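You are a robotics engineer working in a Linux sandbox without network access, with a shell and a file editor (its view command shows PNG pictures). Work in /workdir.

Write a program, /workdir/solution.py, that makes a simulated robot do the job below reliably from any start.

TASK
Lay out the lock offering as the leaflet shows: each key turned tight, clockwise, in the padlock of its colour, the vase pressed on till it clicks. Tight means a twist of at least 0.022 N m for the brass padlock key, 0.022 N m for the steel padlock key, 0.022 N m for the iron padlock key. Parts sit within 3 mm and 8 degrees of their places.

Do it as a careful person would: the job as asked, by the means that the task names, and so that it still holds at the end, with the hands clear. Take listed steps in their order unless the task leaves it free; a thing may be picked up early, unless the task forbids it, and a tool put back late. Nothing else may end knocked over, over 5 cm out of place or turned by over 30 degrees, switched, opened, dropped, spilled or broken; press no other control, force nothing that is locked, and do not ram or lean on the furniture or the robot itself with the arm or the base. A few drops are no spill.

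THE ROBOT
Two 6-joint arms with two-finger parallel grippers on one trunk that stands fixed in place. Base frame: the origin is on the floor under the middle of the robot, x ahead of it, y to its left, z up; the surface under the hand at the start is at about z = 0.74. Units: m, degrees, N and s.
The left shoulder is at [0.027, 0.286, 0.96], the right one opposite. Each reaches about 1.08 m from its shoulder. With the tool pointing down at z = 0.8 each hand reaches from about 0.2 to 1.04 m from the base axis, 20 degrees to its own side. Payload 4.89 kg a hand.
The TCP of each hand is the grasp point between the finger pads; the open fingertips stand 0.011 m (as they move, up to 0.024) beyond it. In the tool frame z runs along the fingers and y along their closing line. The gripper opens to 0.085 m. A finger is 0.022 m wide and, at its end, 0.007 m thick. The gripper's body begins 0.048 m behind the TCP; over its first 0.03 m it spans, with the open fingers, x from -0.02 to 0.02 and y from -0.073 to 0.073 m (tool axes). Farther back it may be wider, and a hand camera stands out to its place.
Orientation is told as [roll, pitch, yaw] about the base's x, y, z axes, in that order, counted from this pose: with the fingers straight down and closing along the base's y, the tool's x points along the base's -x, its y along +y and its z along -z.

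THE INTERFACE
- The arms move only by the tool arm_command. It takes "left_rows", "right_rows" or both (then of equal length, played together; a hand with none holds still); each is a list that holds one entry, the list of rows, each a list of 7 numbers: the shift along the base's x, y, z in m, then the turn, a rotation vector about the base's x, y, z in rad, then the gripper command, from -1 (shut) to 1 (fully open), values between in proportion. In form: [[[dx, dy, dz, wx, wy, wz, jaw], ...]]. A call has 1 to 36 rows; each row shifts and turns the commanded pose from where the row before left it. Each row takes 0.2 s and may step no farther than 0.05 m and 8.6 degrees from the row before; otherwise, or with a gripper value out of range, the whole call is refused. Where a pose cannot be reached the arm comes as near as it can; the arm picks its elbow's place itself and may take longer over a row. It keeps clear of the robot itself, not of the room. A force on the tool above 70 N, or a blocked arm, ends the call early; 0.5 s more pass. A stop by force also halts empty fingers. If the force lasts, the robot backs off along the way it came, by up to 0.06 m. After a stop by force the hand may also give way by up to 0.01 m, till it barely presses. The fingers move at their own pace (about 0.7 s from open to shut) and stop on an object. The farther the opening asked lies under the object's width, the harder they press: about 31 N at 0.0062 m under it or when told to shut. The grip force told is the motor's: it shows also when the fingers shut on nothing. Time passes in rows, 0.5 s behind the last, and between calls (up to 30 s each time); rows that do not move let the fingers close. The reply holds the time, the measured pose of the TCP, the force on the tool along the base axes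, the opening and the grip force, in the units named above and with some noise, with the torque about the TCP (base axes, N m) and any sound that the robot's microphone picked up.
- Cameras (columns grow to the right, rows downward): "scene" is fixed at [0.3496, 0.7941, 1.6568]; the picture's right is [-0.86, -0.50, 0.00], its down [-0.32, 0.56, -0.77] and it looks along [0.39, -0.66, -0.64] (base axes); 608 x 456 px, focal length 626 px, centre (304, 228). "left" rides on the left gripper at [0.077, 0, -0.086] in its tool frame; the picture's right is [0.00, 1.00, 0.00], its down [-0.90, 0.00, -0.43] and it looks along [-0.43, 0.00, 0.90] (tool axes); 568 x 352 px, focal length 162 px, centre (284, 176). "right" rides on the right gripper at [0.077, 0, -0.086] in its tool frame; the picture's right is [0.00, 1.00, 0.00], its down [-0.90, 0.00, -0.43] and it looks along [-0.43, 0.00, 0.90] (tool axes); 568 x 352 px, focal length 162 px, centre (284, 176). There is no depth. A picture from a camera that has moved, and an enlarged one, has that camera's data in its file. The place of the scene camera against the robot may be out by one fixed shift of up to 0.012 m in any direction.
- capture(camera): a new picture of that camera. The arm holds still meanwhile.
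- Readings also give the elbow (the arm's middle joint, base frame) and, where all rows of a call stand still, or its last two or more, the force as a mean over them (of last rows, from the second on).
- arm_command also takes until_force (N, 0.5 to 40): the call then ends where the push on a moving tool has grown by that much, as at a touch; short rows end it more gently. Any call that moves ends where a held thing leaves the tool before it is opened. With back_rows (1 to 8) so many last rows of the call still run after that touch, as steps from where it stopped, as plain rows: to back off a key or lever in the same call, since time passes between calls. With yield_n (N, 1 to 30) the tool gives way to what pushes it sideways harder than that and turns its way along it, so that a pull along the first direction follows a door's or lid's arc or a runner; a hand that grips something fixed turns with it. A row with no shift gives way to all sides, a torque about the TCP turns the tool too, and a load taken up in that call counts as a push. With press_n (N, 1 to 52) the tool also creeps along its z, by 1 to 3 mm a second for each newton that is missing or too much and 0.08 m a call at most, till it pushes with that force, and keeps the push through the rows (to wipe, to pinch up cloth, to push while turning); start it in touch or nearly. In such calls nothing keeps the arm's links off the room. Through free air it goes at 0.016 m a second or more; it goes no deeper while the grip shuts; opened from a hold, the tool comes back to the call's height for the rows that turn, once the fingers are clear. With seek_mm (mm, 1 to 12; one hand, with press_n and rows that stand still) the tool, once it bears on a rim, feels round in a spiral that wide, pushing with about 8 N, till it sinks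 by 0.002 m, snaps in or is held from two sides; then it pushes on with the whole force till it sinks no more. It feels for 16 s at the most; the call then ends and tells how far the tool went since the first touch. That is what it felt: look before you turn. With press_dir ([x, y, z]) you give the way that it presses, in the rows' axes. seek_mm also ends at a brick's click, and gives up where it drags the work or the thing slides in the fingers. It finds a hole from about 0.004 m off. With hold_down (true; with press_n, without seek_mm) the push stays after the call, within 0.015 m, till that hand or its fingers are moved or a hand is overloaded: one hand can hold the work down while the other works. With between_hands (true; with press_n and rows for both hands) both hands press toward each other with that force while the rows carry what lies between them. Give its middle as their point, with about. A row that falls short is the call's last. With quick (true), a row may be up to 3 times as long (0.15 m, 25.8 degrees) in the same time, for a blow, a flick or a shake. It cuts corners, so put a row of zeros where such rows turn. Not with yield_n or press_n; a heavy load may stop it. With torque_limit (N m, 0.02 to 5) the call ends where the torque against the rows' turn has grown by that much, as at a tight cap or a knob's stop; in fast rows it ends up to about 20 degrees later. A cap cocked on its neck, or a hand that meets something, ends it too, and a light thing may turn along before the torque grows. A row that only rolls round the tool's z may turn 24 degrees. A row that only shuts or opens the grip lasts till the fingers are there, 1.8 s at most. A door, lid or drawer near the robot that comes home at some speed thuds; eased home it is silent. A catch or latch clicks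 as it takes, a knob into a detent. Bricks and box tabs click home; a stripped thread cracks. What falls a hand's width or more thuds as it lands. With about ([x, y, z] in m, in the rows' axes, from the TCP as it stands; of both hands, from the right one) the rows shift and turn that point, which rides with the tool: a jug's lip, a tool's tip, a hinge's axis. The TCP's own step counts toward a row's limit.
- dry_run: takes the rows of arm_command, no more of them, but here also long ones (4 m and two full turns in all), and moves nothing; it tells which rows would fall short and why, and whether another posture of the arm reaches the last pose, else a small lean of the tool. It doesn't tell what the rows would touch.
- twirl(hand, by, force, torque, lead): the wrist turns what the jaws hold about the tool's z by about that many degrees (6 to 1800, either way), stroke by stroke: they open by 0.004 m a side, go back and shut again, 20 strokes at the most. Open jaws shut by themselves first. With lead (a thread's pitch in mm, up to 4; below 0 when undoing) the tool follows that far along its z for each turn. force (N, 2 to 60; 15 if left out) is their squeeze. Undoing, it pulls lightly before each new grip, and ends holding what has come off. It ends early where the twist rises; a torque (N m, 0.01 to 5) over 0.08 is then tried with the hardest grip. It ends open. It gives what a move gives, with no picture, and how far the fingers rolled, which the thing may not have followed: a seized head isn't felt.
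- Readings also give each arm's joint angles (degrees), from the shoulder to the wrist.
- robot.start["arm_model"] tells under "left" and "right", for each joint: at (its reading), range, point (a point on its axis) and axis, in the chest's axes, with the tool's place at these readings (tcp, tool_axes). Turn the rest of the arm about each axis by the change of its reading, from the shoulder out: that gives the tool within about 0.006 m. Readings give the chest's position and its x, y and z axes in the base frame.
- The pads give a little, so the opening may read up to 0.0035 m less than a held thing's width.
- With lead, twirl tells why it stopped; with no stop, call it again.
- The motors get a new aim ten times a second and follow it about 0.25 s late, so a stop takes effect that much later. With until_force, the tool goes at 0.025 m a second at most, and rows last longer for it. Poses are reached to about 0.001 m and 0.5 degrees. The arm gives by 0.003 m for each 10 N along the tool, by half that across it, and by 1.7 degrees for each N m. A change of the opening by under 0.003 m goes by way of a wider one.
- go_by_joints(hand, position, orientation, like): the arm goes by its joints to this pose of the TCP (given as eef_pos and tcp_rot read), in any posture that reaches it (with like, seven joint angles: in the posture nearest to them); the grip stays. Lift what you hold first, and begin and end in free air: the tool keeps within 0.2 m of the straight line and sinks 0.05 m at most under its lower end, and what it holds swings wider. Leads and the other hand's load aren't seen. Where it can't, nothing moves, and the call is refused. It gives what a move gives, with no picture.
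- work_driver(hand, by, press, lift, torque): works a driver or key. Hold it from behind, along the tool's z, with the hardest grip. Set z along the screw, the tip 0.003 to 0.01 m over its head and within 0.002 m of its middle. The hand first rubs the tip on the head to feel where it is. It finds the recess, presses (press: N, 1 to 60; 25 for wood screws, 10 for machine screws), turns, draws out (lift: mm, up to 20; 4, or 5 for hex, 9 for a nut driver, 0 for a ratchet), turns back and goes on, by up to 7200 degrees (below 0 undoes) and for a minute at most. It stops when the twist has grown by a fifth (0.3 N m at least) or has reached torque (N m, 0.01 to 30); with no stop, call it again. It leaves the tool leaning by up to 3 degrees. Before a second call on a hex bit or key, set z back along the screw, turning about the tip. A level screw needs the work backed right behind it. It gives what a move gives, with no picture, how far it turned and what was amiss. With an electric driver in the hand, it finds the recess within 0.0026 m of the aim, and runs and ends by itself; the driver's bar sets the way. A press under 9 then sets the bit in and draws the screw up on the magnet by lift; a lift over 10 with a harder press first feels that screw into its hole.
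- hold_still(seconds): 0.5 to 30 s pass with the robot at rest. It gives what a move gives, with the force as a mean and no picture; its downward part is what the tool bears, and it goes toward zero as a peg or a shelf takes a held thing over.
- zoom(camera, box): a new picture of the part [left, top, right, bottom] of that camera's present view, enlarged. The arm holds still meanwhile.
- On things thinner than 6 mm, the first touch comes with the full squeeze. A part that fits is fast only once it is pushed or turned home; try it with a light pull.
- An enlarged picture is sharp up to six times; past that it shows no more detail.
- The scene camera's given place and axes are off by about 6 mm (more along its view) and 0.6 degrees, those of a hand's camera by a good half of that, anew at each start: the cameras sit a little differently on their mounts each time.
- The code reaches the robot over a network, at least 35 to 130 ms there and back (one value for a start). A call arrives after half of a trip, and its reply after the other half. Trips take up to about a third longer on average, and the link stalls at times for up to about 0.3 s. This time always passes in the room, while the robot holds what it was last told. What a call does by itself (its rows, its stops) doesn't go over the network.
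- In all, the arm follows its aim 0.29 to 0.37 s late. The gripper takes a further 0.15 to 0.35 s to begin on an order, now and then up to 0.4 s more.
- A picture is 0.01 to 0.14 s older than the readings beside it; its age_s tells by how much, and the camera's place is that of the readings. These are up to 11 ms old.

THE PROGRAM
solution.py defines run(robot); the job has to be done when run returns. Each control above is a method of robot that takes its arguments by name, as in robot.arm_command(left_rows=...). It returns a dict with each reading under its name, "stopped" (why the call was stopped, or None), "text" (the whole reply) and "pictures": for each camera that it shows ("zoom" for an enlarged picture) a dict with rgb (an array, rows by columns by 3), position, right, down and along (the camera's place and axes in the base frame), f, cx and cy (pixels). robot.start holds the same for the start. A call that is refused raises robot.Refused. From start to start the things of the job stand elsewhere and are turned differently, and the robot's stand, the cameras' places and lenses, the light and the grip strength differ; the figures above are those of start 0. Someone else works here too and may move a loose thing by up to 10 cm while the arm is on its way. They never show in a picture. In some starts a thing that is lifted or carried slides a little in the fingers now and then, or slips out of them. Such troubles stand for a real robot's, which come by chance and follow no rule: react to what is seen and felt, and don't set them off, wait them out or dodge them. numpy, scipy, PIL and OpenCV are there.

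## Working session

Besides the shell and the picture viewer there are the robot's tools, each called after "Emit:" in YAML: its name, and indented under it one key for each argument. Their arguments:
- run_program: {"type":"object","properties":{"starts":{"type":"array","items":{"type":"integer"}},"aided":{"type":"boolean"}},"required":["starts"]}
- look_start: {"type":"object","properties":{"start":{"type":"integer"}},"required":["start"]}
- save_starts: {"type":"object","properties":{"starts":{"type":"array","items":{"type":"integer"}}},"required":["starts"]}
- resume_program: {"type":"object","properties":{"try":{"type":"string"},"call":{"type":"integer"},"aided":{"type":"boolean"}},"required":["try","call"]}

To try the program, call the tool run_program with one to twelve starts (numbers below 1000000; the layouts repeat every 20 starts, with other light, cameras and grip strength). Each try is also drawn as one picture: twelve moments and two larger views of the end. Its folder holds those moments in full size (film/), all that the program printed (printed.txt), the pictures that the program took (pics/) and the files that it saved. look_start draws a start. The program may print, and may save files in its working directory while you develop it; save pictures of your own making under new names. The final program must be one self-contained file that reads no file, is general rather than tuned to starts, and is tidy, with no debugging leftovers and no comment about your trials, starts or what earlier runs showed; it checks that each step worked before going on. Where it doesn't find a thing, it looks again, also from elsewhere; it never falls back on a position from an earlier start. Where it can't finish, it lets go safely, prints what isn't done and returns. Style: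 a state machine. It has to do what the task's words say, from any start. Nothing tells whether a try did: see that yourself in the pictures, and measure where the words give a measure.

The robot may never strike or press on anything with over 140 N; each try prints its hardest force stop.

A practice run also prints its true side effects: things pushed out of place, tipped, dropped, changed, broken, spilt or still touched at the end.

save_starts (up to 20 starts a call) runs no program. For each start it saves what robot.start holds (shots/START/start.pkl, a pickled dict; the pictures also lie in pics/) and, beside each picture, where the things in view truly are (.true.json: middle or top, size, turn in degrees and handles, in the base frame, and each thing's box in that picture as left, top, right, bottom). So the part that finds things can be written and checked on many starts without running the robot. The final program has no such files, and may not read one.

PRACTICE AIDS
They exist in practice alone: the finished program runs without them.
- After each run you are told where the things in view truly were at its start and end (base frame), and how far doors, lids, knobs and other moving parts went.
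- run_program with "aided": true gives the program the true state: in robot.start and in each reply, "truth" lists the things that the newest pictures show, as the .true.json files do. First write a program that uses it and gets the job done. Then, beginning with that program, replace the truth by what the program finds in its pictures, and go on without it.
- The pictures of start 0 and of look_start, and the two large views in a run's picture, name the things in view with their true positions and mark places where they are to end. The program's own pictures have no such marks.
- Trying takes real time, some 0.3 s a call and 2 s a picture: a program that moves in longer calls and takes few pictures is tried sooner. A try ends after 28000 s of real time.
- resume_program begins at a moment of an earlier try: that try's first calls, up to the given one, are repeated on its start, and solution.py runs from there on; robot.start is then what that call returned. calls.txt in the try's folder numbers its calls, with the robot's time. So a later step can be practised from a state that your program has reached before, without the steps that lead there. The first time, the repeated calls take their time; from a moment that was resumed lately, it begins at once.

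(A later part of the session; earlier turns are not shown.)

```bash
cd /workdir; ls; ls src dev; wc -l src/*.py; cat dev/build.sh
```

```text
dev
pics
runs
shots
solution.py
src
start0
v
dev:
base0.py
base1.py
build.sh
cal0.py
cases.pkl
chaos.py
collect.py
dig.py
dm.py
ds.py
ed.py
found.pkl
hg.py
keysonly.py
lib.py
loads.py
meas.py
meas2.py
mont.py
opt.py
ortho0.py
r1.py
r2.py
r3.py
r4.py
r5.py
reach.py
rec.py
spy.py
src_v1
story.py
t1.py
t10.py
t2.py
t3.py
t4.py
t5.py
t6.py
t7.py
t8.py
t9.py
tr.sh
x9.npy

src:
a_geom.py
b_shapes.py
c_arm.py
d_view.py
e_world.py
f_plan.py
g_job.py
   303 src/a_geom.py
   121 src/b_shapes.py
   167 src/c_arm.py
   301 src/d_view.py
   294 src/e_world.py
   331 src/f_plan.py
   684 src/g_job.py
  2201 total
cd /workdir; cat src/[a-z]_*.py > dev/lib.py; cp dev/lib.py solution.py; for f in "$@"; do cat $f >> solution.py; done
```

```bash
cd /workdir; cat src/a_geom.py src/c_arm.py
```

```text
"""Lay out the lock offering: three padlocks, their keys, three cups, the vase and the rose.

Lengths are in millimetres, angles in degrees, and poses are 4x4 matrices in the base frame.
The hand cameras find things by fitting the outlines of simple solid models to their pictures;
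the same models keep the hands clear of them.
"""
import itertools
from collections import Counter
from dataclasses import dataclass, field
from enum import Enum, auto
from functools import lru_cache

import cv2
import numpy as np
from scipy.optimize import linear_sum_assignment
from scipy.spatial.transform import Rotation

# --------------------------------------------------------------------------- geometry

X, Y, Z = np.eye(3)
IDENTITY = np.eye(4)


def shift(x=0.0, y=0.0, z=0.0):
    pose = np.eye(4)
    pose[:3, 3] = x, y, z
    return pose


def turn(axis, degrees=1.0):
    """Rotation about an axis through the origin, by its length times the angle."""
    pose = np.eye(4)
    pose[:3, :3] = cv2.Rodrigues(np.radians(degrees) * np.asarray(axis, float))[0]
    return pose


def turn_about(point, axis, degrees=1.0):
    return shift(*point) @ turn(axis, degrees) @ shift(*-np.asarray(point))


def carry(pose, points):
    return np.asarray(points) @ pose[:3, :3].T + pose[:3, 3]


def inverse(pose):
    return np.linalg.inv(pose)


def unit(vectors):
    return vectors / (np.linalg.norm(vectors, axis=-1, keepdims=True) + 1e-12)


def wrap(degrees, period=360.0):
    return (degrees + period / 2) % period - period / 2


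def angle_between(a, b):
    return np.degrees(np.arccos(np.clip(np.sum(unit(a) * unit(b), axis=-1), -1, 1)))


def yaw_of(pose):
    return np.degrees(np.arctan2(pose[1, 0] - pose[0, 1], pose[0, 0] + pose[1, 1]))


def tilt_of(pose):
    return angle_between(pose[..., :3, 2], Z)


def rotation_between(a, b):
    """Rotation vector, in degrees and base axes, that takes pose a to pose b."""
    return Rotation.from_matrix(b[:3, :3] @ a[:3, :3].T).as_rotvec(degrees=True)


def gap_between(a, b):
    return np.linalg.norm(a[:3, 3] - b[:3, 3])


def ring(radius, height, spacing=2.0, centre=(0.0, 0.0)):
    """Closed polyline round a level circle."""
    phi = np.linspace(0, 2 * np.pi, max(12, int(2 * np.pi * radius / spacing)) + 1)
    return np.c_[centre[0] + radius * np.cos(phi), centre[1] + radius * np.sin(phi),
                 np.full_like(phi, height)]


def edge_rows(points, tangents, weights):
    """Edge samples as rows of point, tangent and weight."""
    return np.c_[points, unit(tangents), np.broadcast_to(weights, len(points))]


def circle_edges(radius, height, weight, spacing=2.0, centre=(0.0, 0.0)):
    points = ring(radius, height, spacing, centre)[:-1]
    return edge_rows(points, np.cross(Z, points - [*centre, 0]), weight)


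def line_edges(start, end, weight, spacing=2.0):
    start, end = np.array(start, float), np.array(end, float)
    count = max(1, round(np.linalg.norm(end - start) / spacing))
    along = (np.arange(count)[:, None] + 0.5) / count
    return edge_rows(start + along * (end - start), np.tile(end - start, (count, 1)), weight)


def carry_edges(pose, edges):
    return np.c_[carry(pose, edges[:, :3]), edges[:, 3:6] @ pose[:3, :3].T, edges[:, 6]]


NO_EDGES = np.zeros((0, 7))


class Solid:
    """A piece of a shape. It tells the distance to it and the edges that an eye sees on it."""

    def __init__(self, frame, low, high):
        self.frame, self.unframe = frame, inverse(frame)
        self.low, self.high = np.array(low, float), np.array(high, float)

    def distance(self, points):
        return self.local_distance(carry(self.unframe, points))

    def edges(self, eye):
        return carry_edges(self.frame, self.local_edges(carry(self.unframe, eye)))

    def corners(self):
        return carry(self.frame, list(itertools.product(*zip(self.low, self.high))))

    def skin(self):
        """Points whose hull is the solid's."""
        return self.corners()

    def hides(self, points, eye):
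        """Which points it hides from the eye."""
        start = carry(self.unframe, points)
        ray = carry(self.unframe, eye) - start + 1e-9
        a, b = (self.low - start) / ray, (self.high - start) / ray
        enter = np.minimum(a, b).max(axis=1).clip(0)
        leave = np.maximum(a, b).min(axis=1).clip(None, 1)
        hidden = leave > enter
        if hidden.any():
            steps = np.linspace(0.01, 0.99, 16)
            along = enter[hidden, None] + (leave - enter)[hidden, None] * steps
            probes = start[hidden, None] + along[..., None] * ray[hidden, None]
            hidden[hidden] = (self.local_distance(probes) < -0.2).any(axis=1)
        return hidden


class Lathe(Solid):
    """A solid of revolution. Its outline runs from the bottom round the outside to the top,
    in points of radius, height and the weight of the crease that shows there."""
    CELL, BORDER = 0.2, 16.0

    def __init__(self, outline, frame=IDENTITY, limb=1.0, spacing=2.0):
        outline = np.array(outline, float)
        widest, bottom, top = outline[:, 0].max(), outline[:, 1].min(), outline[:, 1].max()
        super().__init__(frame, (-widest, -widest, bottom), (widest, widest, top))
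        self.origin = np.array([0.0, bottom - self.BORDER])
        self.extent = np.array([widest, top + self.BORDER - bottom]) + self.BORDER
        self.grid = self.distance_grid(outline[:, :2])
        self.creases = np.vstack([NO_EDGES] + [circle_edges(r, z, weight, spacing)
                                               for r, z, weight in outline if weight])
        self.flanks = np.vstack([NO_EDGES] + [
            line_edges((a[0], 0, a[1]), (b[0], 0, b[1]), limb, spacing)
            for a, b in zip(outline, outline[1:]) if limb and b[1] - a[1] > 1.2])
        bends = [np.zeros((0, 11))]
        for a, b, c in zip(outline, outline[1:], outline[2:]):
            before, after = (b - a)[:2], (c - b)[:2]
            if limb and not b[2] and before[0] * after[1] > before[1] * after[0]:
                edges = circle_edges(b[0], b[1], limb, spacing)
                bends.append(np.c_[edges, np.tile([*before, *after], (len(edges), 1))])
        self.bends, self.outline = np.vstack(bends), outline

    def skin(self):
        return carry(self.frame, np.vstack([ring(r, z, r / 3) for r, z, _ in self.outline if r]))

    def distance_grid(self, outline):
        r, z = np.meshgrid(*[np.arange(0, e + self.CELL, self.CELL) for e in self.extent],
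                           indexing='ij')
        cells = np.stack([r + 1e-6, z + 1e-6], -1) + self.origin
        nearest, inside = np.full(r.shape, np.inf), np.zeros(r.shape, bool)
        for a, b in zip(outline, outline[1:]):
            along = np.clip((cells - a) @ (b - a) / ((b - a) @ (b - a)), 0, 1)
            foot = a + along[..., None] * (b - a)
            nearest = np.minimum(nearest, np.linalg.norm(cells - foot, axis=-1))
            if a[1] != b[1]:
                share = (cells[..., 1] - a[1]) / (b[1] - a[1])
                inside ^= (share >= 0) & (share < 1) & (cells[..., 0] < a[0] + share * (b - a)[0])
        return np.where(inside, -nearest, nearest)

    def local_distance(self, points):
        r, z = np.hypot(points[..., 0], points[..., 1]), points[..., 2] - self.origin[1]
        near_r, near_z = np.minimum(r, self.extent[0]), np.clip(z, 0, self.extent[1])
        cells = np.rint(near_r / self.CELL).astype(int), np.rint(near_z / self.CELL).astype(int)
        return self.grid[cells] + 0.7 * np.hypot(r - near_r, z - near_z)

    def local_edges(self, eye):
        sight = eye - self.bends[:, :3]
        outward = sight[:, 0] * self.bends[:, 4] - sight[:, 1] * self.bends[:, 3]
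        facing = self.bends[:, [8, 10]] * outward[:, None] - self.bends[:, [7, 9]] * sight[:, 2:]
        edges = [self.creases, self.bends[facing.prod(axis=1) < 0, :7]]
        r, _, z, dr, _, dz, weight = self.flanks.T
        cosine = (r + dr / dz * (eye[2] - z)) / (np.hypot(eye[0], eye[1]) + 1e-9)
        for side in (-1, 1):
            phi = np.arctan2(eye[1], eye[0]) + side * np.arccos(np.clip(cosine, -1, 1))
            c, s = np.cos(phi), np.sin(phi)
            edges.append(np.c_[r * c, r * s, z, dr * c, dr * s, dz, weight][np.abs(cosine) < 1])
        return np.vstack(edges)


class Block(Solid):
    """A box; the weights are those of its top, upright and bottom edges."""

    def __init__(self, low, high, weights=(0, 0, 0), frame=IDENTITY, spacing=2.0):
        super().__init__(frame, low, high)
        edges = [NO_EDGES]
        for a, b in itertools.combinations(itertools.product(*zip(low, high)), 2):
            weight = weights[1 if a[2] != b[2] else 0 if a[2] == high[2] else 2]
            if weight and np.count_nonzero(np.subtract(a, b)) == 1:
                edges.append(line_edges(a, b, weight, spacing))
        self.creases = np.vstack(edges)

    def local_distance(self, points):
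        out = np.maximum(self.low - points, points - self.high)
        return np.linalg.norm(out.clip(0), axis=-1) + out.max(axis=-1).clip(None, 0)

    def local_edges(self, eye):
        return self.creases


class Hoop(Solid):
    """A round wire bent to a U: legs along x from start to the bend's centre at the origin."""

    def __init__(self, start, bend, wire, frame, weight):
        out = bend + wire
        super().__init__(frame, (start, -out, -wire), (out, out, wire))
        self.start, self.bend, self.wire = start, bend, wire
        arc = circle_edges(bend, 0, weight)
        self.spine = np.vstack([arc[arc[:, 0] > 0]] + [
            line_edges((start, y, 0), (0, y, 0), weight) for y in (-bend, bend)])

    def skin(self):
        return carry(self.frame, np.vstack([self.spine[::2, :3] + side * self.wire * axis
                                            for axis in (X, Y, Z) for side in (-1, 1)]))

    def local_distance(self, points):
        x, y, z = np.moveaxis(points, -1, 0)
        across = np.hypot(x.clip(0), y) - self.bend
        return np.sqrt(across ** 2 + z ** 2 + (self.start - x).clip(0) ** 2) - self.wire

    def local_edges(self, eye):
        aside = self.wire * unit(np.cross(self.spine[:, 3:6], eye - self.spine[:, :3]))
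        return np.vstack([np.c_[self.spine[:, :3] + side * aside, self.spine[:, 3:]]
                          for side in (-1, 1)])


class Shape:
    """Solids with marks on their surface. The patch shows the shape's colour, it looks the same
    in symmetry turns about z, lying turns it onto its side, and tints picks its colours out."""

    def __init__(self, name, solids, marks=(), patch=None, symmetry=1, lying=IDENTITY, tints=None):
        self.name, self.solids, self.patch = name, solids, patch
        self.symmetry, self.lying, self.tints = symmetry, lying, tints
        self.like_turns = np.array([turn(Z, 360 * k / symmetry) for k in range(symmetry)])
        self.marks = np.vstack([NO_EDGES, *marks])
        corners = np.vstack([solid.corners() for solid in solids])
        self.low, self.high = corners.min(axis=0), corners.max(axis=0)
        self.middle = (self.low + self.high) / 2
        self.skin = np.vstack([solid.skin() for solid in solids])

    def distance(self, points):
        return np.min([solid.distance(points) for solid in self.solids], axis=0)

    def hides(self, points, eye):
        return np.any([solid.hides(points, eye) for solid in self.solids], axis=0)

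    def edges(self, eye):
        """The edge samples that the eye sees, both in the shape's own frame."""
        edges = np.vstack([self.marks] + [solid.edges(eye) for solid in self.solids])
        return edges[~self.hides(edges[:, :3], eye)]


@dataclass(eq=False)
class Body:
    """A shape at a pose."""
    shape: Shape
    pose: np.ndarray

    @property
    def middle(self):
        return carry(self.pose, self.shape.middle)

    @property
    def skin(self):
        return carry(self.pose, self.shape.skin)

    def distance(self, points):
        return self.shape.distance(carry(inverse(self.pose), points))

    def hides(self, points, eye):
        back = inverse(self.pose)
        return self.shape.hides(carry(back, points), carry(back, eye))

    def edges(self, eye):
        return carry_edges(self.pose, self.shape.edges(carry(inverse(self.pose), eye)))


# --------------------------------------------------------------------------- the arms

SIDES = {'left': 1, 'right': -1}
DOWN = np.diag([-1.0, 1.0, -1.0, 1.0])
FULL_OPENING = 85.0
SHOULDER = np.array([60.0, 420.0, 960.0])
WRIST_ASIDE, WRIST_LINK, TOOL_LENGTH = 134.0, 100.0, 242.0
STRETCH_LIMIT, ROLL_LIMIT, CROSSING_LIMIT = 811.0, 173.0, 59.0
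CAMERA_MOUNT = shift(77, 0, -86) @ turn(Y, -25.49) @ turn(Z, 90)


def tool_turn(yaw, lean=0.0):
    """The tool pointing down, leaning away from its camera's side, then turned about z."""
    return turn(Z, yaw) @ turn(Y, -lean) @ DOWN


def posture(side, poses):
    """For tool poses: the arm's stretch, its last joint's roll, its heading and its wrist joints."""
    sign = SIDES[side]
    shoulder = SHOULDER * [1, sign, 1]
    along, behind = poses[..., :3, 2], -poses[..., :3, 0]
    wrist = poses[..., :3, 3] - TOOL_LENGTH * along - shoulder
    radius = np.hypot(wrist[..., 0], wrist[..., 1]).clip(WRIST_ASIDE + 1)
    heading = np.arctan2(wrist[..., 1], wrist[..., 0]) + np.arcsin(sign * WRIST_ASIDE / radius)
    ahead = np.stack([np.cos(heading), np.sin(heading), 0 * heading], -1)
    link = unit(np.cross(along, np.cross(Z, ahead)))
    inner = wrist - WRIST_LINK * link
    stretch = np.hypot(np.sum(inner * ahead, -1), inner[..., 2])
    roll = np.arctan2(-np.sum(np.cross(link, behind) * along, -1), np.sum(link * behind, -1))
    joints = np.stack([wrist, inner, inner + sign * WRIST_ASIDE * np.cross(Z, ahead)], -2)
    return stretch, np.degrees(roll), np.degrees(heading), joints + shoulder


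def reserve(side, poses):
    """What is left of the arm's stretch, its roll, or its swing across the trunk."""
    stretch, roll, heading, _ = posture(side, poses)
    return np.min([STRETCH_LIMIT - stretch, stretch - 200, ROLL_LIMIT - np.abs(roll),
                   2.5 * (CROSSING_LIMIT + SIDES[side] * heading)], axis=0)


def fingertip(opening):
    """How far the fingertips stand beyond the TCP."""
    return 24.3 - 57 + np.sqrt(57 ** 2 - (opening / 2 - 5) ** 2)


@lru_cache(maxsize=None)
def hand_shape(opening):
    """The parts of the gripper that its own camera may look at."""
    half, tip = opening / 2, fingertip(opening)
    boxes = [(11.5, half, half + 7.5, tip - 38, tip + 0.5), (9, half + 7, half + 14, tip - 45, tip - 6),
             (19, half - 2, half + 34, tip - 60, tip - 36), (21, 0, 75, -100, -50)]
    return Shape('hand', [Block((-x, min(s * a, s * b), back), (x, max(s * a, s * b), front))
                          for x, a, b, back, front in boxes for s in (-1, 1)])


@lru_cache(maxsize=None)
def hand_balls(opening):
    """The gripper as balls (x, y, z, radius) in the tool frame, with room to spare far back."""
    half, tip = opening / 2, fingertip(opening)
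    balls = []
    for s in (-1, 1):
        for x in (-11, -5.5, 0, 5.5, 11):
            balls += [(x, s * (half + y), tip, 0) for y in (0, 3.5, 7)]
        for x, back in itertools.product((-7.5, 0, 7.5), (4, 10, 16, 22, 28, 34)):
            balls.append((x, s * (half + 3.5), tip - back, 3.7))
        for x, back in itertools.product((-4, 4), (11, 18, 25, 32, 39)):
            balls.append((x, s * (half + 9.5), tip - back, 4.5))
        for x, y in itertools.product((-10, 0, 10), (7, 15, 24)):
            balls.append((x, s * (half + y), tip - 49, 10))
        for x, y in itertools.product((-10, 10), (0, 10, 20, 30)):
            balls.append((x, s * max(0, half + 22 - 1.6 * y), -68, 16))
        balls += [(0, s * 52, -85, 24), (-42, s * 14, -96, 19), (-42, s * 14, -112, 19)]
    balls += [(0, 0, z, 44) for z in (-105, -135, -165)]
    balls += [(85, 0, -100, 27), (62, 0, -118, 16), (0, 0, -200, 55)]
    return np.array(balls, float)


def split_turn(pose):
    """A tool orientation as the tilt that follows a yaw."""
    axis = np.cross(-Z, pose[:3, 2])
    tilt = unit(axis) * angle_between(-Z, pose[:3, 2])
    return tilt, yaw_of(turn(-tilt) @ pose @ DOWN)


def straight_way(side, start, end, step, twist=8.0):
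    """Poses on the straight way, turning the way round that the last joint allows."""
    (tilt0, yaw0), (tilt1, yaw1) = split_turn(start), split_turn(end)
    _, roll, heading, _ = posture(side, np.array([start, end]))
    swing = roll[1] + heading[1] - roll[0] - heading[0]
    swing += wrap(yaw1 - yaw0 - swing)
    count = max(1, int(np.ceil(max(gap_between(start, end) / step,
                                   np.hypot(swing, np.linalg.norm(tilt1 - tilt0)) / twist))))
    return [shift(*start[:3, 3] + s * (end - start)[:3, 3]) @ turn(tilt0 + s * (tilt1 - tilt0))
            @ turn(Z, yaw0 + s * swing) @ DOWN for s in np.arange(1, count + 1) / count]


def camera_pose(picture):
    pose = shift(*1000 * np.asarray(picture['position'], float))
    axes = np.array([picture['right'], picture['down'], picture['along']], float).T
    pose[:3, :3] = Rotation.from_matrix(axes).as_matrix()
    return pose


class Arm:
    """One arm with its gripper and its camera."""

    def __init__(self, robot, side):
        self.robot, self.side = robot, side
        self.sounds = []
        self.read(robot.start)
        self.opening = FULL_OPENING
        self.mount_error = IDENTITY
        picture = robot.start['pictures'][side]
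        self.focal, self.size = picture['f'], np.array(picture['rgb'].shape[1::-1])
        self.picture_offset = (camera_pose(picture) - self.pose @ CAMERA_MOUNT)[:3, 3]

    def read(self, reply):
        self.pose = shift(*1000 * np.array(reply[self.side + '_eef_pos']))
        self.pose[:3, :3] = Rotation.from_euler(
            'xyz', reply[self.side + '_tcp_rot'], degrees=True).as_matrix() @ DOWN[:3, :3]
        self.width = 1000 * reply[self.side + '_grip_width']
        self.force, self.torque = (np.array(reply[self.side + name]) for name in ('_contact_force', '_torque'))
        if reply.get('heard'):
            self.sounds.append(str(reply['heard']))

    def follow(self, poses, rest=2, **options):
        """Run through the poses; returns why the arm stopped early, or None."""
        jaw = float(np.clip(2 * self.opening / FULL_OPENING - 1, -1, 1))
        rows = [[*(b - a)[:3, 3] / 1000, *np.radians(rotation_between(a, b)), jaw]
                for a, b in zip([self.pose, *poses], poses)] + [[0] * 6 + [jaw]] * rest
        for first in range(0, len(rows), 36):
            batch = [np.array(rows[first:first + 36], float).tolist()]
            reply = self.robot.arm_command(**{self.side + '_rows': batch}, **options)
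            self.read(reply)
            if reply['stopped']:
                return reply['stopped']
        return None

    def grip(self, opening):
        self.opening = opening
        self.follow([], rest=1)

    def twist(self, axle, readings=6):
        """The mean torque on the resting tool about the upright through a point, in newton metres."""
        total = 0.0
        for _ in range(readings):
            self.follow([], rest=1)
            total += self.torque[2] + np.cross(self.pose[:3, 3] - axle, self.force)[2] / 1000
        return total / readings

    def look(self, point, span):
        """An enlarged view of the field, span high, round a point."""
        seen = carry(inverse(self.pose @ CAMERA_MOUNT @ self.mount_error), point)
        middle = self.size / 2 + self.focal * seen[:2] / seen[2]
        half = self.focal * span * np.linalg.norm(seen) / seen[2] ** 2 / 2
        half = np.clip(half / self.size[1], 1 / 12, 1 / 2) * self.size
        middle = np.clip(middle, half, self.size - half)
        box = [int(round(edge)) for edge in np.r_[middle - half, middle + half]]
        return self.view_of(self.robot.zoom(camera=self.side, box=box)['pictures']['zoom'])

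    def capture(self):
        return self.view_of(self.robot.capture(camera=self.side)['pictures'][self.side])

    def view_of(self, picture):
        return View(picture, shift(*-self.picture_offset) @ camera_pose(picture), self)
```

```bash
cd /workdir; cat src/b_shapes.py src/f_plan.py
```

```text
# --------------------------------------------------------------------------- the things

TABLE_LEVEL, WALL_BEHIND_BOARD = 740.0, 385.0
BOARD_HALF, BOARD_HEIGHT = np.array([128.0, 268.0]), 9.0
DISH_FLOOR, DISH_FLOOR_RADIUS, DISH_RADIUS = 18.2, 85.5, 112.5
PADLOCK_HEIGHT, KEY_DEPTH, BOW_HEIGHT = 18.0, 12.3, 34.0
BOW_FRAME = shift(z=BOW_HEIGHT) @ turn(X, 90)
VASE_SEAT, ROSE_SEAT, ROSE_HEAD = 22.2, 18.7, 43.0
RACK_SLOTS = [shift(92, -195 + 45 * slot, BOARD_HEIGHT + 3) @ turn(Z, 90) for slot in (-1, 0, 1)]

METALS = ('brass', 'steel', 'iron')
FILLS = ('kumkum', 'turmeric', 'rice')
# The leaflet's plan of the dish: each seat's distance from the middle and its bearing.
SEATS = {'brass': (47, 0), 'steel': (47, 120), 'iron': (47, 240),
         'kumkum': (63, 60), 'turmeric': (63, 300), 'rice': (63, 180)}


def seat_frame(colour):
    distance, bearing = SEATS[colour]
    return turn(Z, bearing) @ shift(distance, 0, DISH_FLOOR)


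def patch_of(radii, height, frame=IDENTITY):
    return carry(frame, np.vstack([ring(radius, height)[:-1] for radius in radii]))


def dish_shape():
    bowl = [(0, 0, 0), (70, 0, 0), (70, 14, 0), (88, 14, 0), (DISH_RADIUS, 38.5, 0),
            (DISH_RADIUS, 40, 0), (110.5, 41, 0), (108, 40, 0), (DISH_FLOOR_RADIUS, DISH_FLOOR, 0.5),
            (0, DISH_FLOOR, 0)]
    boss = [(0, 0, 0), (11.1, 0, 0), (11.1, 3.8, 1), (4, 3.8, 0), (4, 12, 0), (3, 13, 0), (0, 13, 0)]
    peg = [(0, 0, 0), (3.7, 0, 0), (3.7, 11.5, 0), (2.2, 13, 0), (0, 13, 0)]
    solids, marks = [Lathe(bowl, limb=0.5, spacing=5), Lathe(boss, shift(z=DISH_FLOOR))], []
    for colour in SEATS:
        frame = seat_frame(colour)
        disc, inner, outer, top = (14.9, 21.6, 23.4, 4.8) if colour in METALS else (8.9, 14.5, 16.5, 5.8)
        solids.append(Lathe([(inner - 1, 0, 0), (outer, 0, 0), (outer, top, 0.4), (inner, top, 0.4),
                             (inner - 1, 0, 0)], frame, limb=0))
        marks.append(carry_edges(frame, circle_edges(disc, 0, 2.0)))
        if colour in METALS:
            solids.append(Lathe(peg, frame @ shift(26.5), limb=0.5))
    return Shape('dish', solids, marks)


def board_shape():
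    felt = Block((*-BOARD_HALF, 0), (*BOARD_HALF, BOARD_HEIGHT), (1, 0, 0), spacing=8)
    rack = Block((78, -261, BOARD_HEIGHT), (106, -129, 25.3), (1, 0.5, 0.5), spacing=3)
    stand = Lathe([(0, 0, 0), (15, 0, 0.6), (15, 19.6, 1), (4, 19.6, 1), (3, 5, 0), (0, 5, 0)],
                  shift(-85, -232, BOARD_HEIGHT))
    corners = [(-7.7, -3.1, 13.3), (7.7, -3.1, 13.3), (7.7, 3.1, 13.3), (-7.7, 3.1, 13.3)]
    marks = [carry_edges(slot, line_edges(a, b, 2.0))
             for slot in RACK_SLOTS for a, b in zip(corners, corners[1:] + corners)]
    return Shape('board', [felt, rack, stand], marks)


def padlock_shapes():
    """The padlock, its round body alone, and its keyhole alone."""
    top = PADLOCK_HEIGHT
    body = Lathe([(0, 0, 0), (18.7, 0, 0), (20, 1.3, 0), (20, top - 1.2, 1), (18.8, top, 0.4),
                  (0, top, 0)])
    shackle = Hoop(-13.0, 9.9, 2.8, shift(25.1, 0, 9.6), 0.8)
    hole = circle_edges(4.2, top, 1.0, 1.2)
    marks = [hole[np.abs(hole[:, 1]) > 3]]
    for a, b in itertools.product((-1, 1), repeat=2):
        marks.append(line_edges((3.5 * a, 2.6 * b, top), (8.3 * a, 2.6 * b, top), 0.8, 1.2))
        marks.append(line_edges((8.6 * a, 0, top), (8.6 * a, 2.4 * b, top), 0.8, 1.2))
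    patch = patch_of((11.5, 16), top)
    return (Shape('padlock', [body, shackle], marks, patch, lying=turn(Y, -90)),
            Shape('padlock', [body], [hole], symmetry=24),
            Shape('keyhole', [Block((-9, -9, 0), (9, 9, top))], marks))


def key_shapes():
    """The key and its bow alone."""
    face = BOW_FRAME
    disc = [(0, -1.9, 0), (12.25, -1.9, 1), (12.25, 1.9, 1), (0, 1.9, 0)]
    bow = Lathe(disc, face)
    shaft = Lathe([(0, 0, 0), (1.8, 0, 0), (2.7, 1, 0), (2.7, 14.6, 0), (4, 15.3, 0), (4, 16.5, 0),
                   (2.7, 17.2, 0), (2.7, 23, 0), (0, 23, 0)], spacing=1.2)
    bit = Block((-7.2, -1, 1), (7.2, 1, 6), (0.6, 0.6, 0.6), spacing=1.2)
    marks = [carry_edges(face, circle_edges(3.55, side, 1.0, centre=(0, 5.5))) for side in (-1.9, 1.9)]
    rim = patch_of((12.3,), 0, face)
    patch = np.vstack([rim[rim[:, 2] > BOW_HEIGHT], patch_of((7,), 2, face), patch_of((7,), -2, face)])
    return (Shape('key', [bow, shaft, bit], marks, patch, symmetry=2, lying=turn(X, 94)),
            Shape('bow', [Lathe(disc)]))


def rose_tints(rgb):
    """A picture in which only the pink head, made whole, and the green stem stand out."""
    red, green, blue = np.moveaxis(cv2.GaussianBlur(rgb, (0, 0), 1.0), -1, 0)
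    light = red + green + blue + 15
    pink = ((np.minimum(red, blue) - green) / light > 0.035).astype(np.uint8)
    pink = cv2.morphologyEx(pink, cv2.MORPH_OPEN, np.ones((3, 3)))
    outlines, _ = cv2.findContours(cv2.morphologyEx(pink, cv2.MORPH_CLOSE, np.ones((7, 7))),
                                   cv2.RETR_EXTERNAL, cv2.CHAIN_APPROX_SIMPLE)
    head = cv2.GaussianBlur(cv2.drawContours(0 * light, outlines, -1, 1, cv2.FILLED), (0, 0), 1.5)
    stem = np.clip((green - np.maximum(red, blue)) / light / 0.06 + 0.4, 0, 1) * (1 - head)
    return 60 * np.dstack([head, stem, stem])


DISH, BOARD = dish_shape(), board_shape()
KEY, BOW = key_shapes()
PADLOCK, PADLOCK_BODY, KEYHOLE = padlock_shapes()
ROUND_PIECES = {KEY: BOW, PADLOCK: PADLOCK_BODY}
CUP = Shape('cup', [Lathe([(0, 0, 0), (11.9, 0, 0), (13, 1.1, 0), (13, 19.5, 0), (15.05, 24, 1),
                           (13.5, 24, 1), (7.5, 26.2, 0), (0, 27, 0)])],
            patch=patch_of((3, 6.5, 10), 26.8), symmetry=24, lying=turn(X, 85))
VASE = Shape('vase', [Lathe([(0, 0, 0), (11, 0, 0.6), (11, 9.7, 1), (8, 12.6, 0.3), (10.1, 18, 0),
                             (10.8, 23, 0), (9.1, 29, 0), (7.1, 33.5, 0), (7.1, 37, 0), (9.55, 41, 1.5),
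                             (5.7, 41, 1), (3.15, 38.3, 1), (3.15, 19, 0), (0, 19, 0)])],
             patch=patch_of((7.6,), 41), symmetry=24, lying=turn(X, 92))
ROSE = Shape('rose', [Lathe([(0, 0, 0), (1.5, 0, 0), (2.5, 1.2, 0), (2.5, 24, 0), (5, 29, 0), (0, 29, 0)],
                            limb=2.0, spacing=1.2),
                      Lathe([(0, 28, 0), (5, 29.5, 0), (13.4, 32, 0), (16.7, 40, 0), (18.8, 46.4, 0),
                             (14, 52, 0), (0, 53, 0)], limb=0.5)],
             symmetry=24, lying=turn(X, 66), tints=rose_tints)
LEAFLET = Shape('leaflet', [Block((0, -210, 0), (3, 210, 308), (1, 1, 1), turn(Y, 31), spacing=8),
                            Block((5, -210, 0), (193, 210, 3)), Block((150, -210, 0), (193, 210, 240))])
WALL = Shape('wall', [Block((0, -2000, 0), (500, 2000, 2000))])


# --------------------------------------------------------------------------- planning

HOVER = 70.0        # the height over a place from which the hand goes straight down
LEAST_ROOM = 1.2    # the smallest gap that the hand leaves to anything
MOST_LEAN = 68.0
SPARE_COST = 4.0    # of a hold that is used only where no good one is clear


@dataclass(frozen=True)
class Hold:
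    """A way to take a shape between the pads: the height of the gripped place on its axis, how far
    the fingertips reach beyond that, its width there, and the opening to come and go with."""
    height: float
    depth: float
    width: float
    opening: float
    cost: float = 0.0
    aside: float = 0.0          # of the gripped place from the pads' middle line
    pitch: float = 0.0          # the tool's lean from the axis that shows the shape best
    spins: tuple = (0,)         # the closing directions that differ on the shape
    slant: float = 0.0          # of the closing line from square to the shape's axis
    flat: bool = False          # the fingertips feel their way down to what the part lies on


def spare_holds(height, width, depth=4, aside=6, **options):
    """Shallow holds, also with the pads' corners, for a part that lies badly."""
    return [Hold(height, depth, width, width + 7, SPARE_COST + depth ** -1 + 0.3 * abs(side), side * aside, **options)
            for side in (0, -1, 1)]


FINGERTIP = Hold(0, 0, 0, 0)
ALL_ROUND = tuple(range(0, 360, 15))
KEY_BY_FACES = Hold(BOW_HEIGHT, 9, 4, 15, cost=1.0)
KEY_BY_RIM = Hold(BOW_HEIGHT, 12, 24.6, 31.5, pitch=15, spins=(90,))
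HOLDS = {
    PADLOCK: [Hold(13, 4.5, 40, 48.5, spins=ALL_ROUND), Hold(14.5, 4, 40, 48, 1.2, spins=ALL_ROUND),
              *spare_holds(9, 40, spins=ALL_ROUND), *spare_holds(3.5, 40, spins=ALL_ROUND)],
    KEY: [KEY_BY_RIM, Hold(BOW_HEIGHT, 7, 24.6, 31.5, 0.6, pitch=15, spins=(90,)), KEY_BY_FACES,
          *spare_holds(BOW_HEIGHT, 4), *spare_holds(BOW_HEIGHT, 24.6, spins=(90,)),
          *spare_holds(BOW_HEIGHT, 24.6, 1.5, 9.5, spins=(90,), flat=True),
          *spare_holds(BOW_HEIGHT, 24.6, 1.4, 9.5, spins=(90,), slant=30, flat=True),
          *spare_holds(23.1, 46.2, 1.3, 8, spins=(90,), slant=90, flat=True),
          *spare_holds(11, 5.4, 1.2, 0, spins=(90,), flat=True)[:1],
          *spare_holds(3.5, 14.4, 1.1, 9, spins=(90,), flat=True)],
    CUP: [Hold(23, 12, 29.6, 38), Hold(23, 7, 29.6, 38, 0.4), Hold(23, 4, 29.6, 37, 1.0),
          Hold(23, 5, 29.6, 37, 1.5, 5), Hold(23, 5, 29.6, 37, 1.5, -5), *spare_holds(8, 27)],
    VASE: [Hold(23, 8, 21, 30), Hold(23, 4, 21, 30, 0.8),
           Hold(23, 4, 21, 30, 1.2, 5), Hold(23, 4, 21, 30, 1.2, -5),
           *spare_holds(5, 22), *spare_holds(20.5, 41, spins=(90,), slant=90)],
    ROSE: [Hold(43, 12, 35.6, 48, pitch=15), Hold(42, 6, 35.6, 47, 0.6, pitch=15),
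           Hold(38, 4, 35.6, 47, 1.5), *spare_holds(44, 35.6), *spare_holds(10, 5)],
}


@dataclass
class Place:
    """Where a part may be put: a seat in the frame of a base, or on the table if there is none.
    Coming down, the part meets the base at entry above the seat."""
    seat: np.ndarray
    base: Body = None
    entry: float = 0.0

    @property
    def pose(self):
        return self.base.pose @ self.seat if self.base else self.seat


@dataclass
class Plan:
    """An arm, a hold, the tool's pose in the part's frame, and where the part is to go."""
    cost: float
    side: str
    hold: Hold
    grasp: np.ndarray
    place: Place = None
    swing: float = 0.0


def room(world, points, radii, obstacles):
    """The least gap, up to 15, from each row of balls to the table and the obstacles."""
    radii = np.broadcast_to(radii, points.shape[:-1])
    gaps = points[..., 2] - world.table - radii
    rows, columns = np.indices(gaps.shape).reshape(2, -1)
    points, radii = points.reshape(-1, 3), radii.ravel()
    for body in obstacles:
        skin = body.skin
        near = np.arange(len(points))
        for axis in (2, 1, 0):
            low, high = skin[:, axis].min() - 15, skin[:, axis].max() + 15
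            near = near[(points[near, axis] + radii[near] > low) & (points[near, axis] - radii[near] < high)]
        if len(near):
            at = rows[near], columns[near]
            gaps[at] = np.minimum(gaps[at], body.distance(points[near]) - radii[near])
    return gaps.min(axis=-1).clip(None, 15)


def arm_balls(side, tools, opening, load=None):
    """The hand, the wrist and a body held in the tool frame, as balls for each tool pose."""
    balls = hand_balls(round(opening))
    if load:
        balls = np.vstack([balls, np.insert(load.skin[::3], 3, 1.0, axis=1)])
    points = np.einsum('nij,mj->nmi', tools[:, :3, :3], balls[:, :3]) + tools[:, None, :3, 3]
    return np.concatenate([points, posture(side, tools)[3]], axis=1), np.r_[balls[:, 3], 62, 62, 62]


def lowest(side, tools, opening, load=None):
    points, radii = arm_balls(side, tools, opening, load)
    return np.min(points[..., 2] - radii, axis=1)


@lru_cache(maxsize=None)
def grasps_of(shape, hold):
    """Tool poses in the shape's frame, in rows of those that are alike to it, and each row's cost."""
    kinds = list(itertools.product(np.arange(-180, 180, 7.5), hold.spins))
    place = shift(z=hold.height) @ turn(Y, hold.slant)
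    reach = shift(hold.aside, 0, hold.depth - fingertip(hold.width))
    grasps = np.array([place @ tool_turn(spin, pitch) @ reach for pitch, spin in kinds])
    costs = np.array([hold.cost + min(abs(pitch - hold.pitch), 20) / 15 for pitch, _ in kinds])
    return shape.like_turns @ grasps[:, None], costs


def way_out(world, body):
    """The shift that takes a body beside the dish from under the rim; none if it is free."""
    beside = body.middle[2] < world.ground(body.middle, DISH_RADIUS + 60) - 3
    depth = DISH_RADIUS + 3 - world.dish_distance(body.skin).min()
    if not beside or depth < 0:
        return np.zeros(3)
    return (depth + 8) * unit((body.middle - world.dish.middle) * (1, 1, 0)) + 3 * Z


def way_costs(world, side, tools, out, hold, others, body=None):
    """What each tool pose costs; infinite unless the hand can come down at out from it,
    go there open past the body, and shut."""
    lean = angle_between(tools[:, :3, 2], -Z)
    spare = np.minimum(reserve(side, tools), reserve(side, shift(*out + HOVER * Z) @ tools))
    gaps = np.where((lean < MOST_LEAN) & (spare > 6), 15.0, -np.inf)
    offsets = [share * out for share in (0, 0.33, 0.67) if out.any()]
    offsets += [out + lift * Z for lift in (0, 8, 20, 40, HOVER)]
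    stages = [(offset, hold.opening, [*others, body] if body else others) for offset in offsets]
    for offset, opening, obstacles in [(np.zeros(3), hold.width, others), *stages]:
        clear = gaps > LEAST_ROOM
        if clear.any():
            balls = arm_balls(side, shift(*offset + 2 * hold.flat * Z) @ tools[clear], opening)
            gaps[clear] = np.minimum(gaps[clear], room(world, *balls, obstacles))
    costs = (lean / 30) ** 2 + ((30 - spare).clip(0) / 24) ** 2 + (3.2 - gaps).clip(0)
    return np.where(gaps > LEAST_ROOM, costs, np.inf)


def grasp_costs(world, side, part, pose, grasps, hold):
    """What each grasp of the part at a pose costs."""
    body, tools = Body(part.shape, pose), pose @ grasps.reshape(-1, 4, 4)
    costs = way_costs(world, side, tools, way_out(world, body), hold, world.bodies(part), body)
    return costs.reshape(grasps.shape[:-2])


def cheapest(plans):
    return min((plan for plan in plans if np.isfinite(plan.cost)), key=lambda plan: plan.cost, default=None)


def plan_transfer(world, part, places):
    """The best way to take the part from where it is to one of the places, or None."""
    plans = []
    for hold, side in itertools.product(HOLDS[part.shape], SIDES):
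        if any(plan.cost < hold.cost for plan in plans):
            continue
        grasps, costs = grasps_of(part.shape, hold)
        taking = grasp_costs(world, side, part, part.pose, grasps, hold)
        for tool in part.failed_grasps:
            if gap_between(tool, part.pose) < 60:
                alike = np.trace(inverse(tool)[:3, :3] @ (part.pose @ grasps)[..., :3, :3], axis1=-2, axis2=-1)
                taking += 2 * (alike > 2.8)
        usable = np.isfinite(taking.min(axis=1))
        grasps, costs, taking = grasps[usable], costs[usable], taking[usable]
        for place in places if usable.any() else ():
            leaving = grasp_costs(world, side, part, place.pose, grasps, hold)
            totals = costs + taking.min(axis=1) + leaving.min(axis=1)
            row = np.argmin(totals)
            plans.append(Plan(totals[row], side, hold, grasps[row, np.argmin(taking[row])], place))
    return cheapest(plans)


def plan_release(world, part, plan, grasp, places):
    """The best place, and the best of the like turns, to put down a part that is held by grasp."""
    grasps = part.shape.like_turns @ grasp
    plans = []
    for place in places:
        costs = grasp_costs(world, plan.side, part, place.pose, grasps, plan.hold)
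        costs += [np.linalg.norm(rotation_between(part.pose @ grasp, place.pose @ other)) / 300
                  for other in grasps]
        plans.append(Plan(costs.min(), plan.side, plan.hold, grasps[np.argmin(costs)], place))
    return cheapest(plans)


def plan_stroke(world, key, wanted, active):
    """The grasp with which the key is best turned clockwise, by as much of wanted as can be."""
    plans = []
    for side, hold in itertools.product(SIDES, (KEY_BY_FACES, KEY_BY_RIM)):
        grasps = grasps_of(KEY, hold)[0].reshape(-1, 4, 4)
        grasps = grasps[angle_between(grasps[:, :3, 2], -Z) < 40]
        worst = np.zeros(len(grasps))
        for swing in np.linspace(0, wanted, int(wanted / 9) + 2):
            worst = np.maximum(worst, grasp_costs(world, side, key, key.pose @ turn(Z, -swing), grasps, hold))
            grasps, worst = grasps[np.isfinite(worst)], worst[np.isfinite(worst)]
            if not len(grasps):
                break
            if swing == wanted or 20 < swing < wanted - 45:
                cost = worst.min() + 2.5 * (hold is KEY_BY_RIM) + 0.3 * (side != active)
                cost += (swing < wanted) * (1 + 3 * (1 - swing / wanted))
                plans.append(Plan(cost, side, hold, grasps[np.argmin(worst)], swing=swing))
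    return cheapest(plans)


def free_spots(world, part):
    """Level points with room all round that both arms reach well, best first and well apart."""
    x, y = np.meshgrid(np.arange(430, 800, 15.0), np.arange(-330, 331, 15.0))
    points = np.c_[x.ravel(), y.ravel(), np.zeros(x.size)]
    points[:, 2] = world.ground(points)
    points = points[(np.abs(world.board_inset(points)) > 50) & world.on_table(points)]
    free = np.min([np.linalg.norm(points[:, None, :2] - body.middle[:2], axis=-1)[:, 0] - 25
                   for body in world.parts if body is not part]
                  + [world.dish_distance(points) - DISH_RADIUS, world.leaflet.distance(points)]
                  + [solid.distance(carry(inverse(world.board.pose), points)) for solid in BOARD.solids[1:]],
                  axis=0)
    scores = free.clip(None, 110) - 0.15 * np.linalg.norm(points[:, :2] - (560, 0), axis=1)
    found = []
    for index in np.argsort(-scores):
        if free[index] > 45 and all(np.linalg.norm(points[index] - other) > 120 for other in found):
            found.append(points[index])
    return found[:3]


def resting_places(shape, spot, rest, headings=12):
    """A shape turned by rest and set on the level, its middle over a spot, in so many headings."""
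    pose = shift(*-carry(rest, shape.middle)[:2], -carry(rest, shape.skin)[:, 2].min()) @ rest
    return [Place(shift(*spot) @ turn(Z, 360 * k / headings) @ pose) for k in range(headings)]


def lying_places(shape, spot):
    return resting_places(shape, spot, shape.lying)


def upright_places(world, part, spot):
    """Where the part can be left standing: at a spot on the table, or, a key, in the rack."""
    if part.shape is not KEY:
        return resting_places(part.shape, spot, IDENTITY, 1 if part.shape.symmetry > 2 else 12)
    others = [other for other in world.parts if other is not part]
    places = [Place(slot, world.board, 14) for slot in RACK_SLOTS]
    return [place for place in places if room(world, carry(place.pose, [[20 * Z]]), 0.0, others) > 8]


def plan_rest(world, part):
    """A move to a free spot that makes the part easier to place: stood up there if that can be
    done, else laid there so that it can be stood up next."""
    spots = free_spots(world, part)
    for spot in spots:
        plan = plan_transfer(world, part, upright_places(world, part, spot))
        if plan:
            return plan
    for spot in spots:
        upright, start = upright_places(world, part, spot)[::3], part.pose
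        handy = []
        for place in lying_places(part.shape, spot):
            part.pose = place.pose
            handy += [place] if plan_transfer(world, part, upright) else []
        part.pose = start
        plan = plan_transfer(world, part, handy)
        if plan:
            return plan
    return None


def plan_drag(world, part):
    """A way to draw a part toward more room with the shut fingers' tip on top of it, or None."""
    others, bulk = world.bodies(part), bulk_of(part)
    tips = np.array([tool_turn(yaw, lean) @ shift(-10 * np.sign(lean), 0, -fingertip(0))
                     for yaw in range(0, 360, 15) for lean in (-40, -25, 0, 12, 25, 40, 55)])
    for length, moving, touched in ((28, part, bulk), (28, part, part), (12, bulk, bulk)):
        top = touched.skin[touched.skin[:, 2] > touched.skin[:, 2].max() - 2.5]
        plans = []
        for step in length * ring(1, 0, np.pi / 8)[:-1]:
            gaps = room(world, moving.skin + 3 * Z + np.linspace(0, 1, 6)[:, None, None] * step, 0.0, others)
            free = room(world, (part.middle + step + np.outer((30, 50), Z))[None], 22.0, others)[0]
            touch = 0.7 * top[np.argmax(top @ step)] + 0.3 * top.mean(axis=0)
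            tools = shift(*touch[:2], top[:, 2].max() + 3) @ tips
            for side in SIDES if gaps.min() > min(1, gaps[0]) - 1 else ():
                costs = way_costs(world, side, tools, step, FINGERTIP, others)
                grasp = inverse(part.pose) @ tools[np.argmin(costs)]
                plans.append(Plan(costs.min() - free / 3, side, FINGERTIP, grasp, Place(shift(*step) @ part.pose)))
        if cheapest(plans):
            return cheapest(plans)
    return None


def route(world, arm, target, opening, load=None, but=()):
    """Poses that take the hand to a target over and round everything, or None."""
    obstacles = world.bodies(*but)
    ends = np.array([arm.pose, target])
    needed = min(12, room(world, *arm_balls(arm.side, ends, opening, load), obstacles).min() - 2)
    floor = min(world.table + 58, lowest(arm.side, ends, opening, load).min() - 2)
    for height, back in itertools.product((0, 170, 230, 310), (0, 60, 160)):
        corners = [shift(-back, 0, max(0, world.table + height - end[2, 3])) @ end for end in ends]
        stops = [arm.pose, *corners, target]
        way = [pose for a, b in zip(stops, stops[1:]) if not np.allclose(a, b)
               for pose in [a, *straight_way(arm.side, a, b, 30 if load else 42)]][1:] or [target]
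        poses = np.array(way)
        if (reserve(arm.side, poses).min() > min(0, reserve(arm.side, ends).min() - 1)
                and lowest(arm.side, poses, opening, load).min() > floor
                and room(world, *arm_balls(arm.side, poses, opening, load), obstacles).min() > needed):
            return way
    return None


def viewpoints(world, side, point, distance, wish, earlier=(), but=()):
    """Tool poses from which the camera sees a point between the open fingers, best first: near the
    wished yaw (from the arm's heading) and lean, and from another side than the earlier views."""
    yaws, leans = (grid.ravel() for grid in np.meshgrid(np.arange(-165, 180, 15), np.arange(-30, 41, 10)))
    target = CAMERA_MOUNT[:3, 3] + distance * np.array([-0.342, 0, 0.94])
    poses = np.array([shift(*point) @ tool_turn(yaw, lean) @ shift(*-target) for yaw, lean in zip(yaws, leans)])
    usable = (reserve(side, poses) > 6) & (lowest(side, poses, FULL_OPENING) > world.table + 66)
    usable &= room(world, *arm_balls(side, poses, FULL_OPENING), world.bodies()) > 12
    eyes = (poses @ CAMERA_MOUNT)[:, :3, 3]
    heading = posture(side, shift(*point) @ DOWN)[2]
    costs = np.abs(wrap(yaws - heading - wish[0])) + 2.0 * np.abs(leans - wish[1])
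    for view in earlier:
        costs += 6 * (34 - angle_between(eyes - point, view.eye - point)).clip(0)
    sight = point + unit(eyes - point)[:, None] * np.arange(24, 150, 4)[:, None]
    gaps = room(world, sight, 0.0, world.bodies(*but))
    costs += 12 * (12 - gaps).clip(0) + 200 * (gaps < 2)
    return poses[usable][np.argsort(costs[usable])]
```

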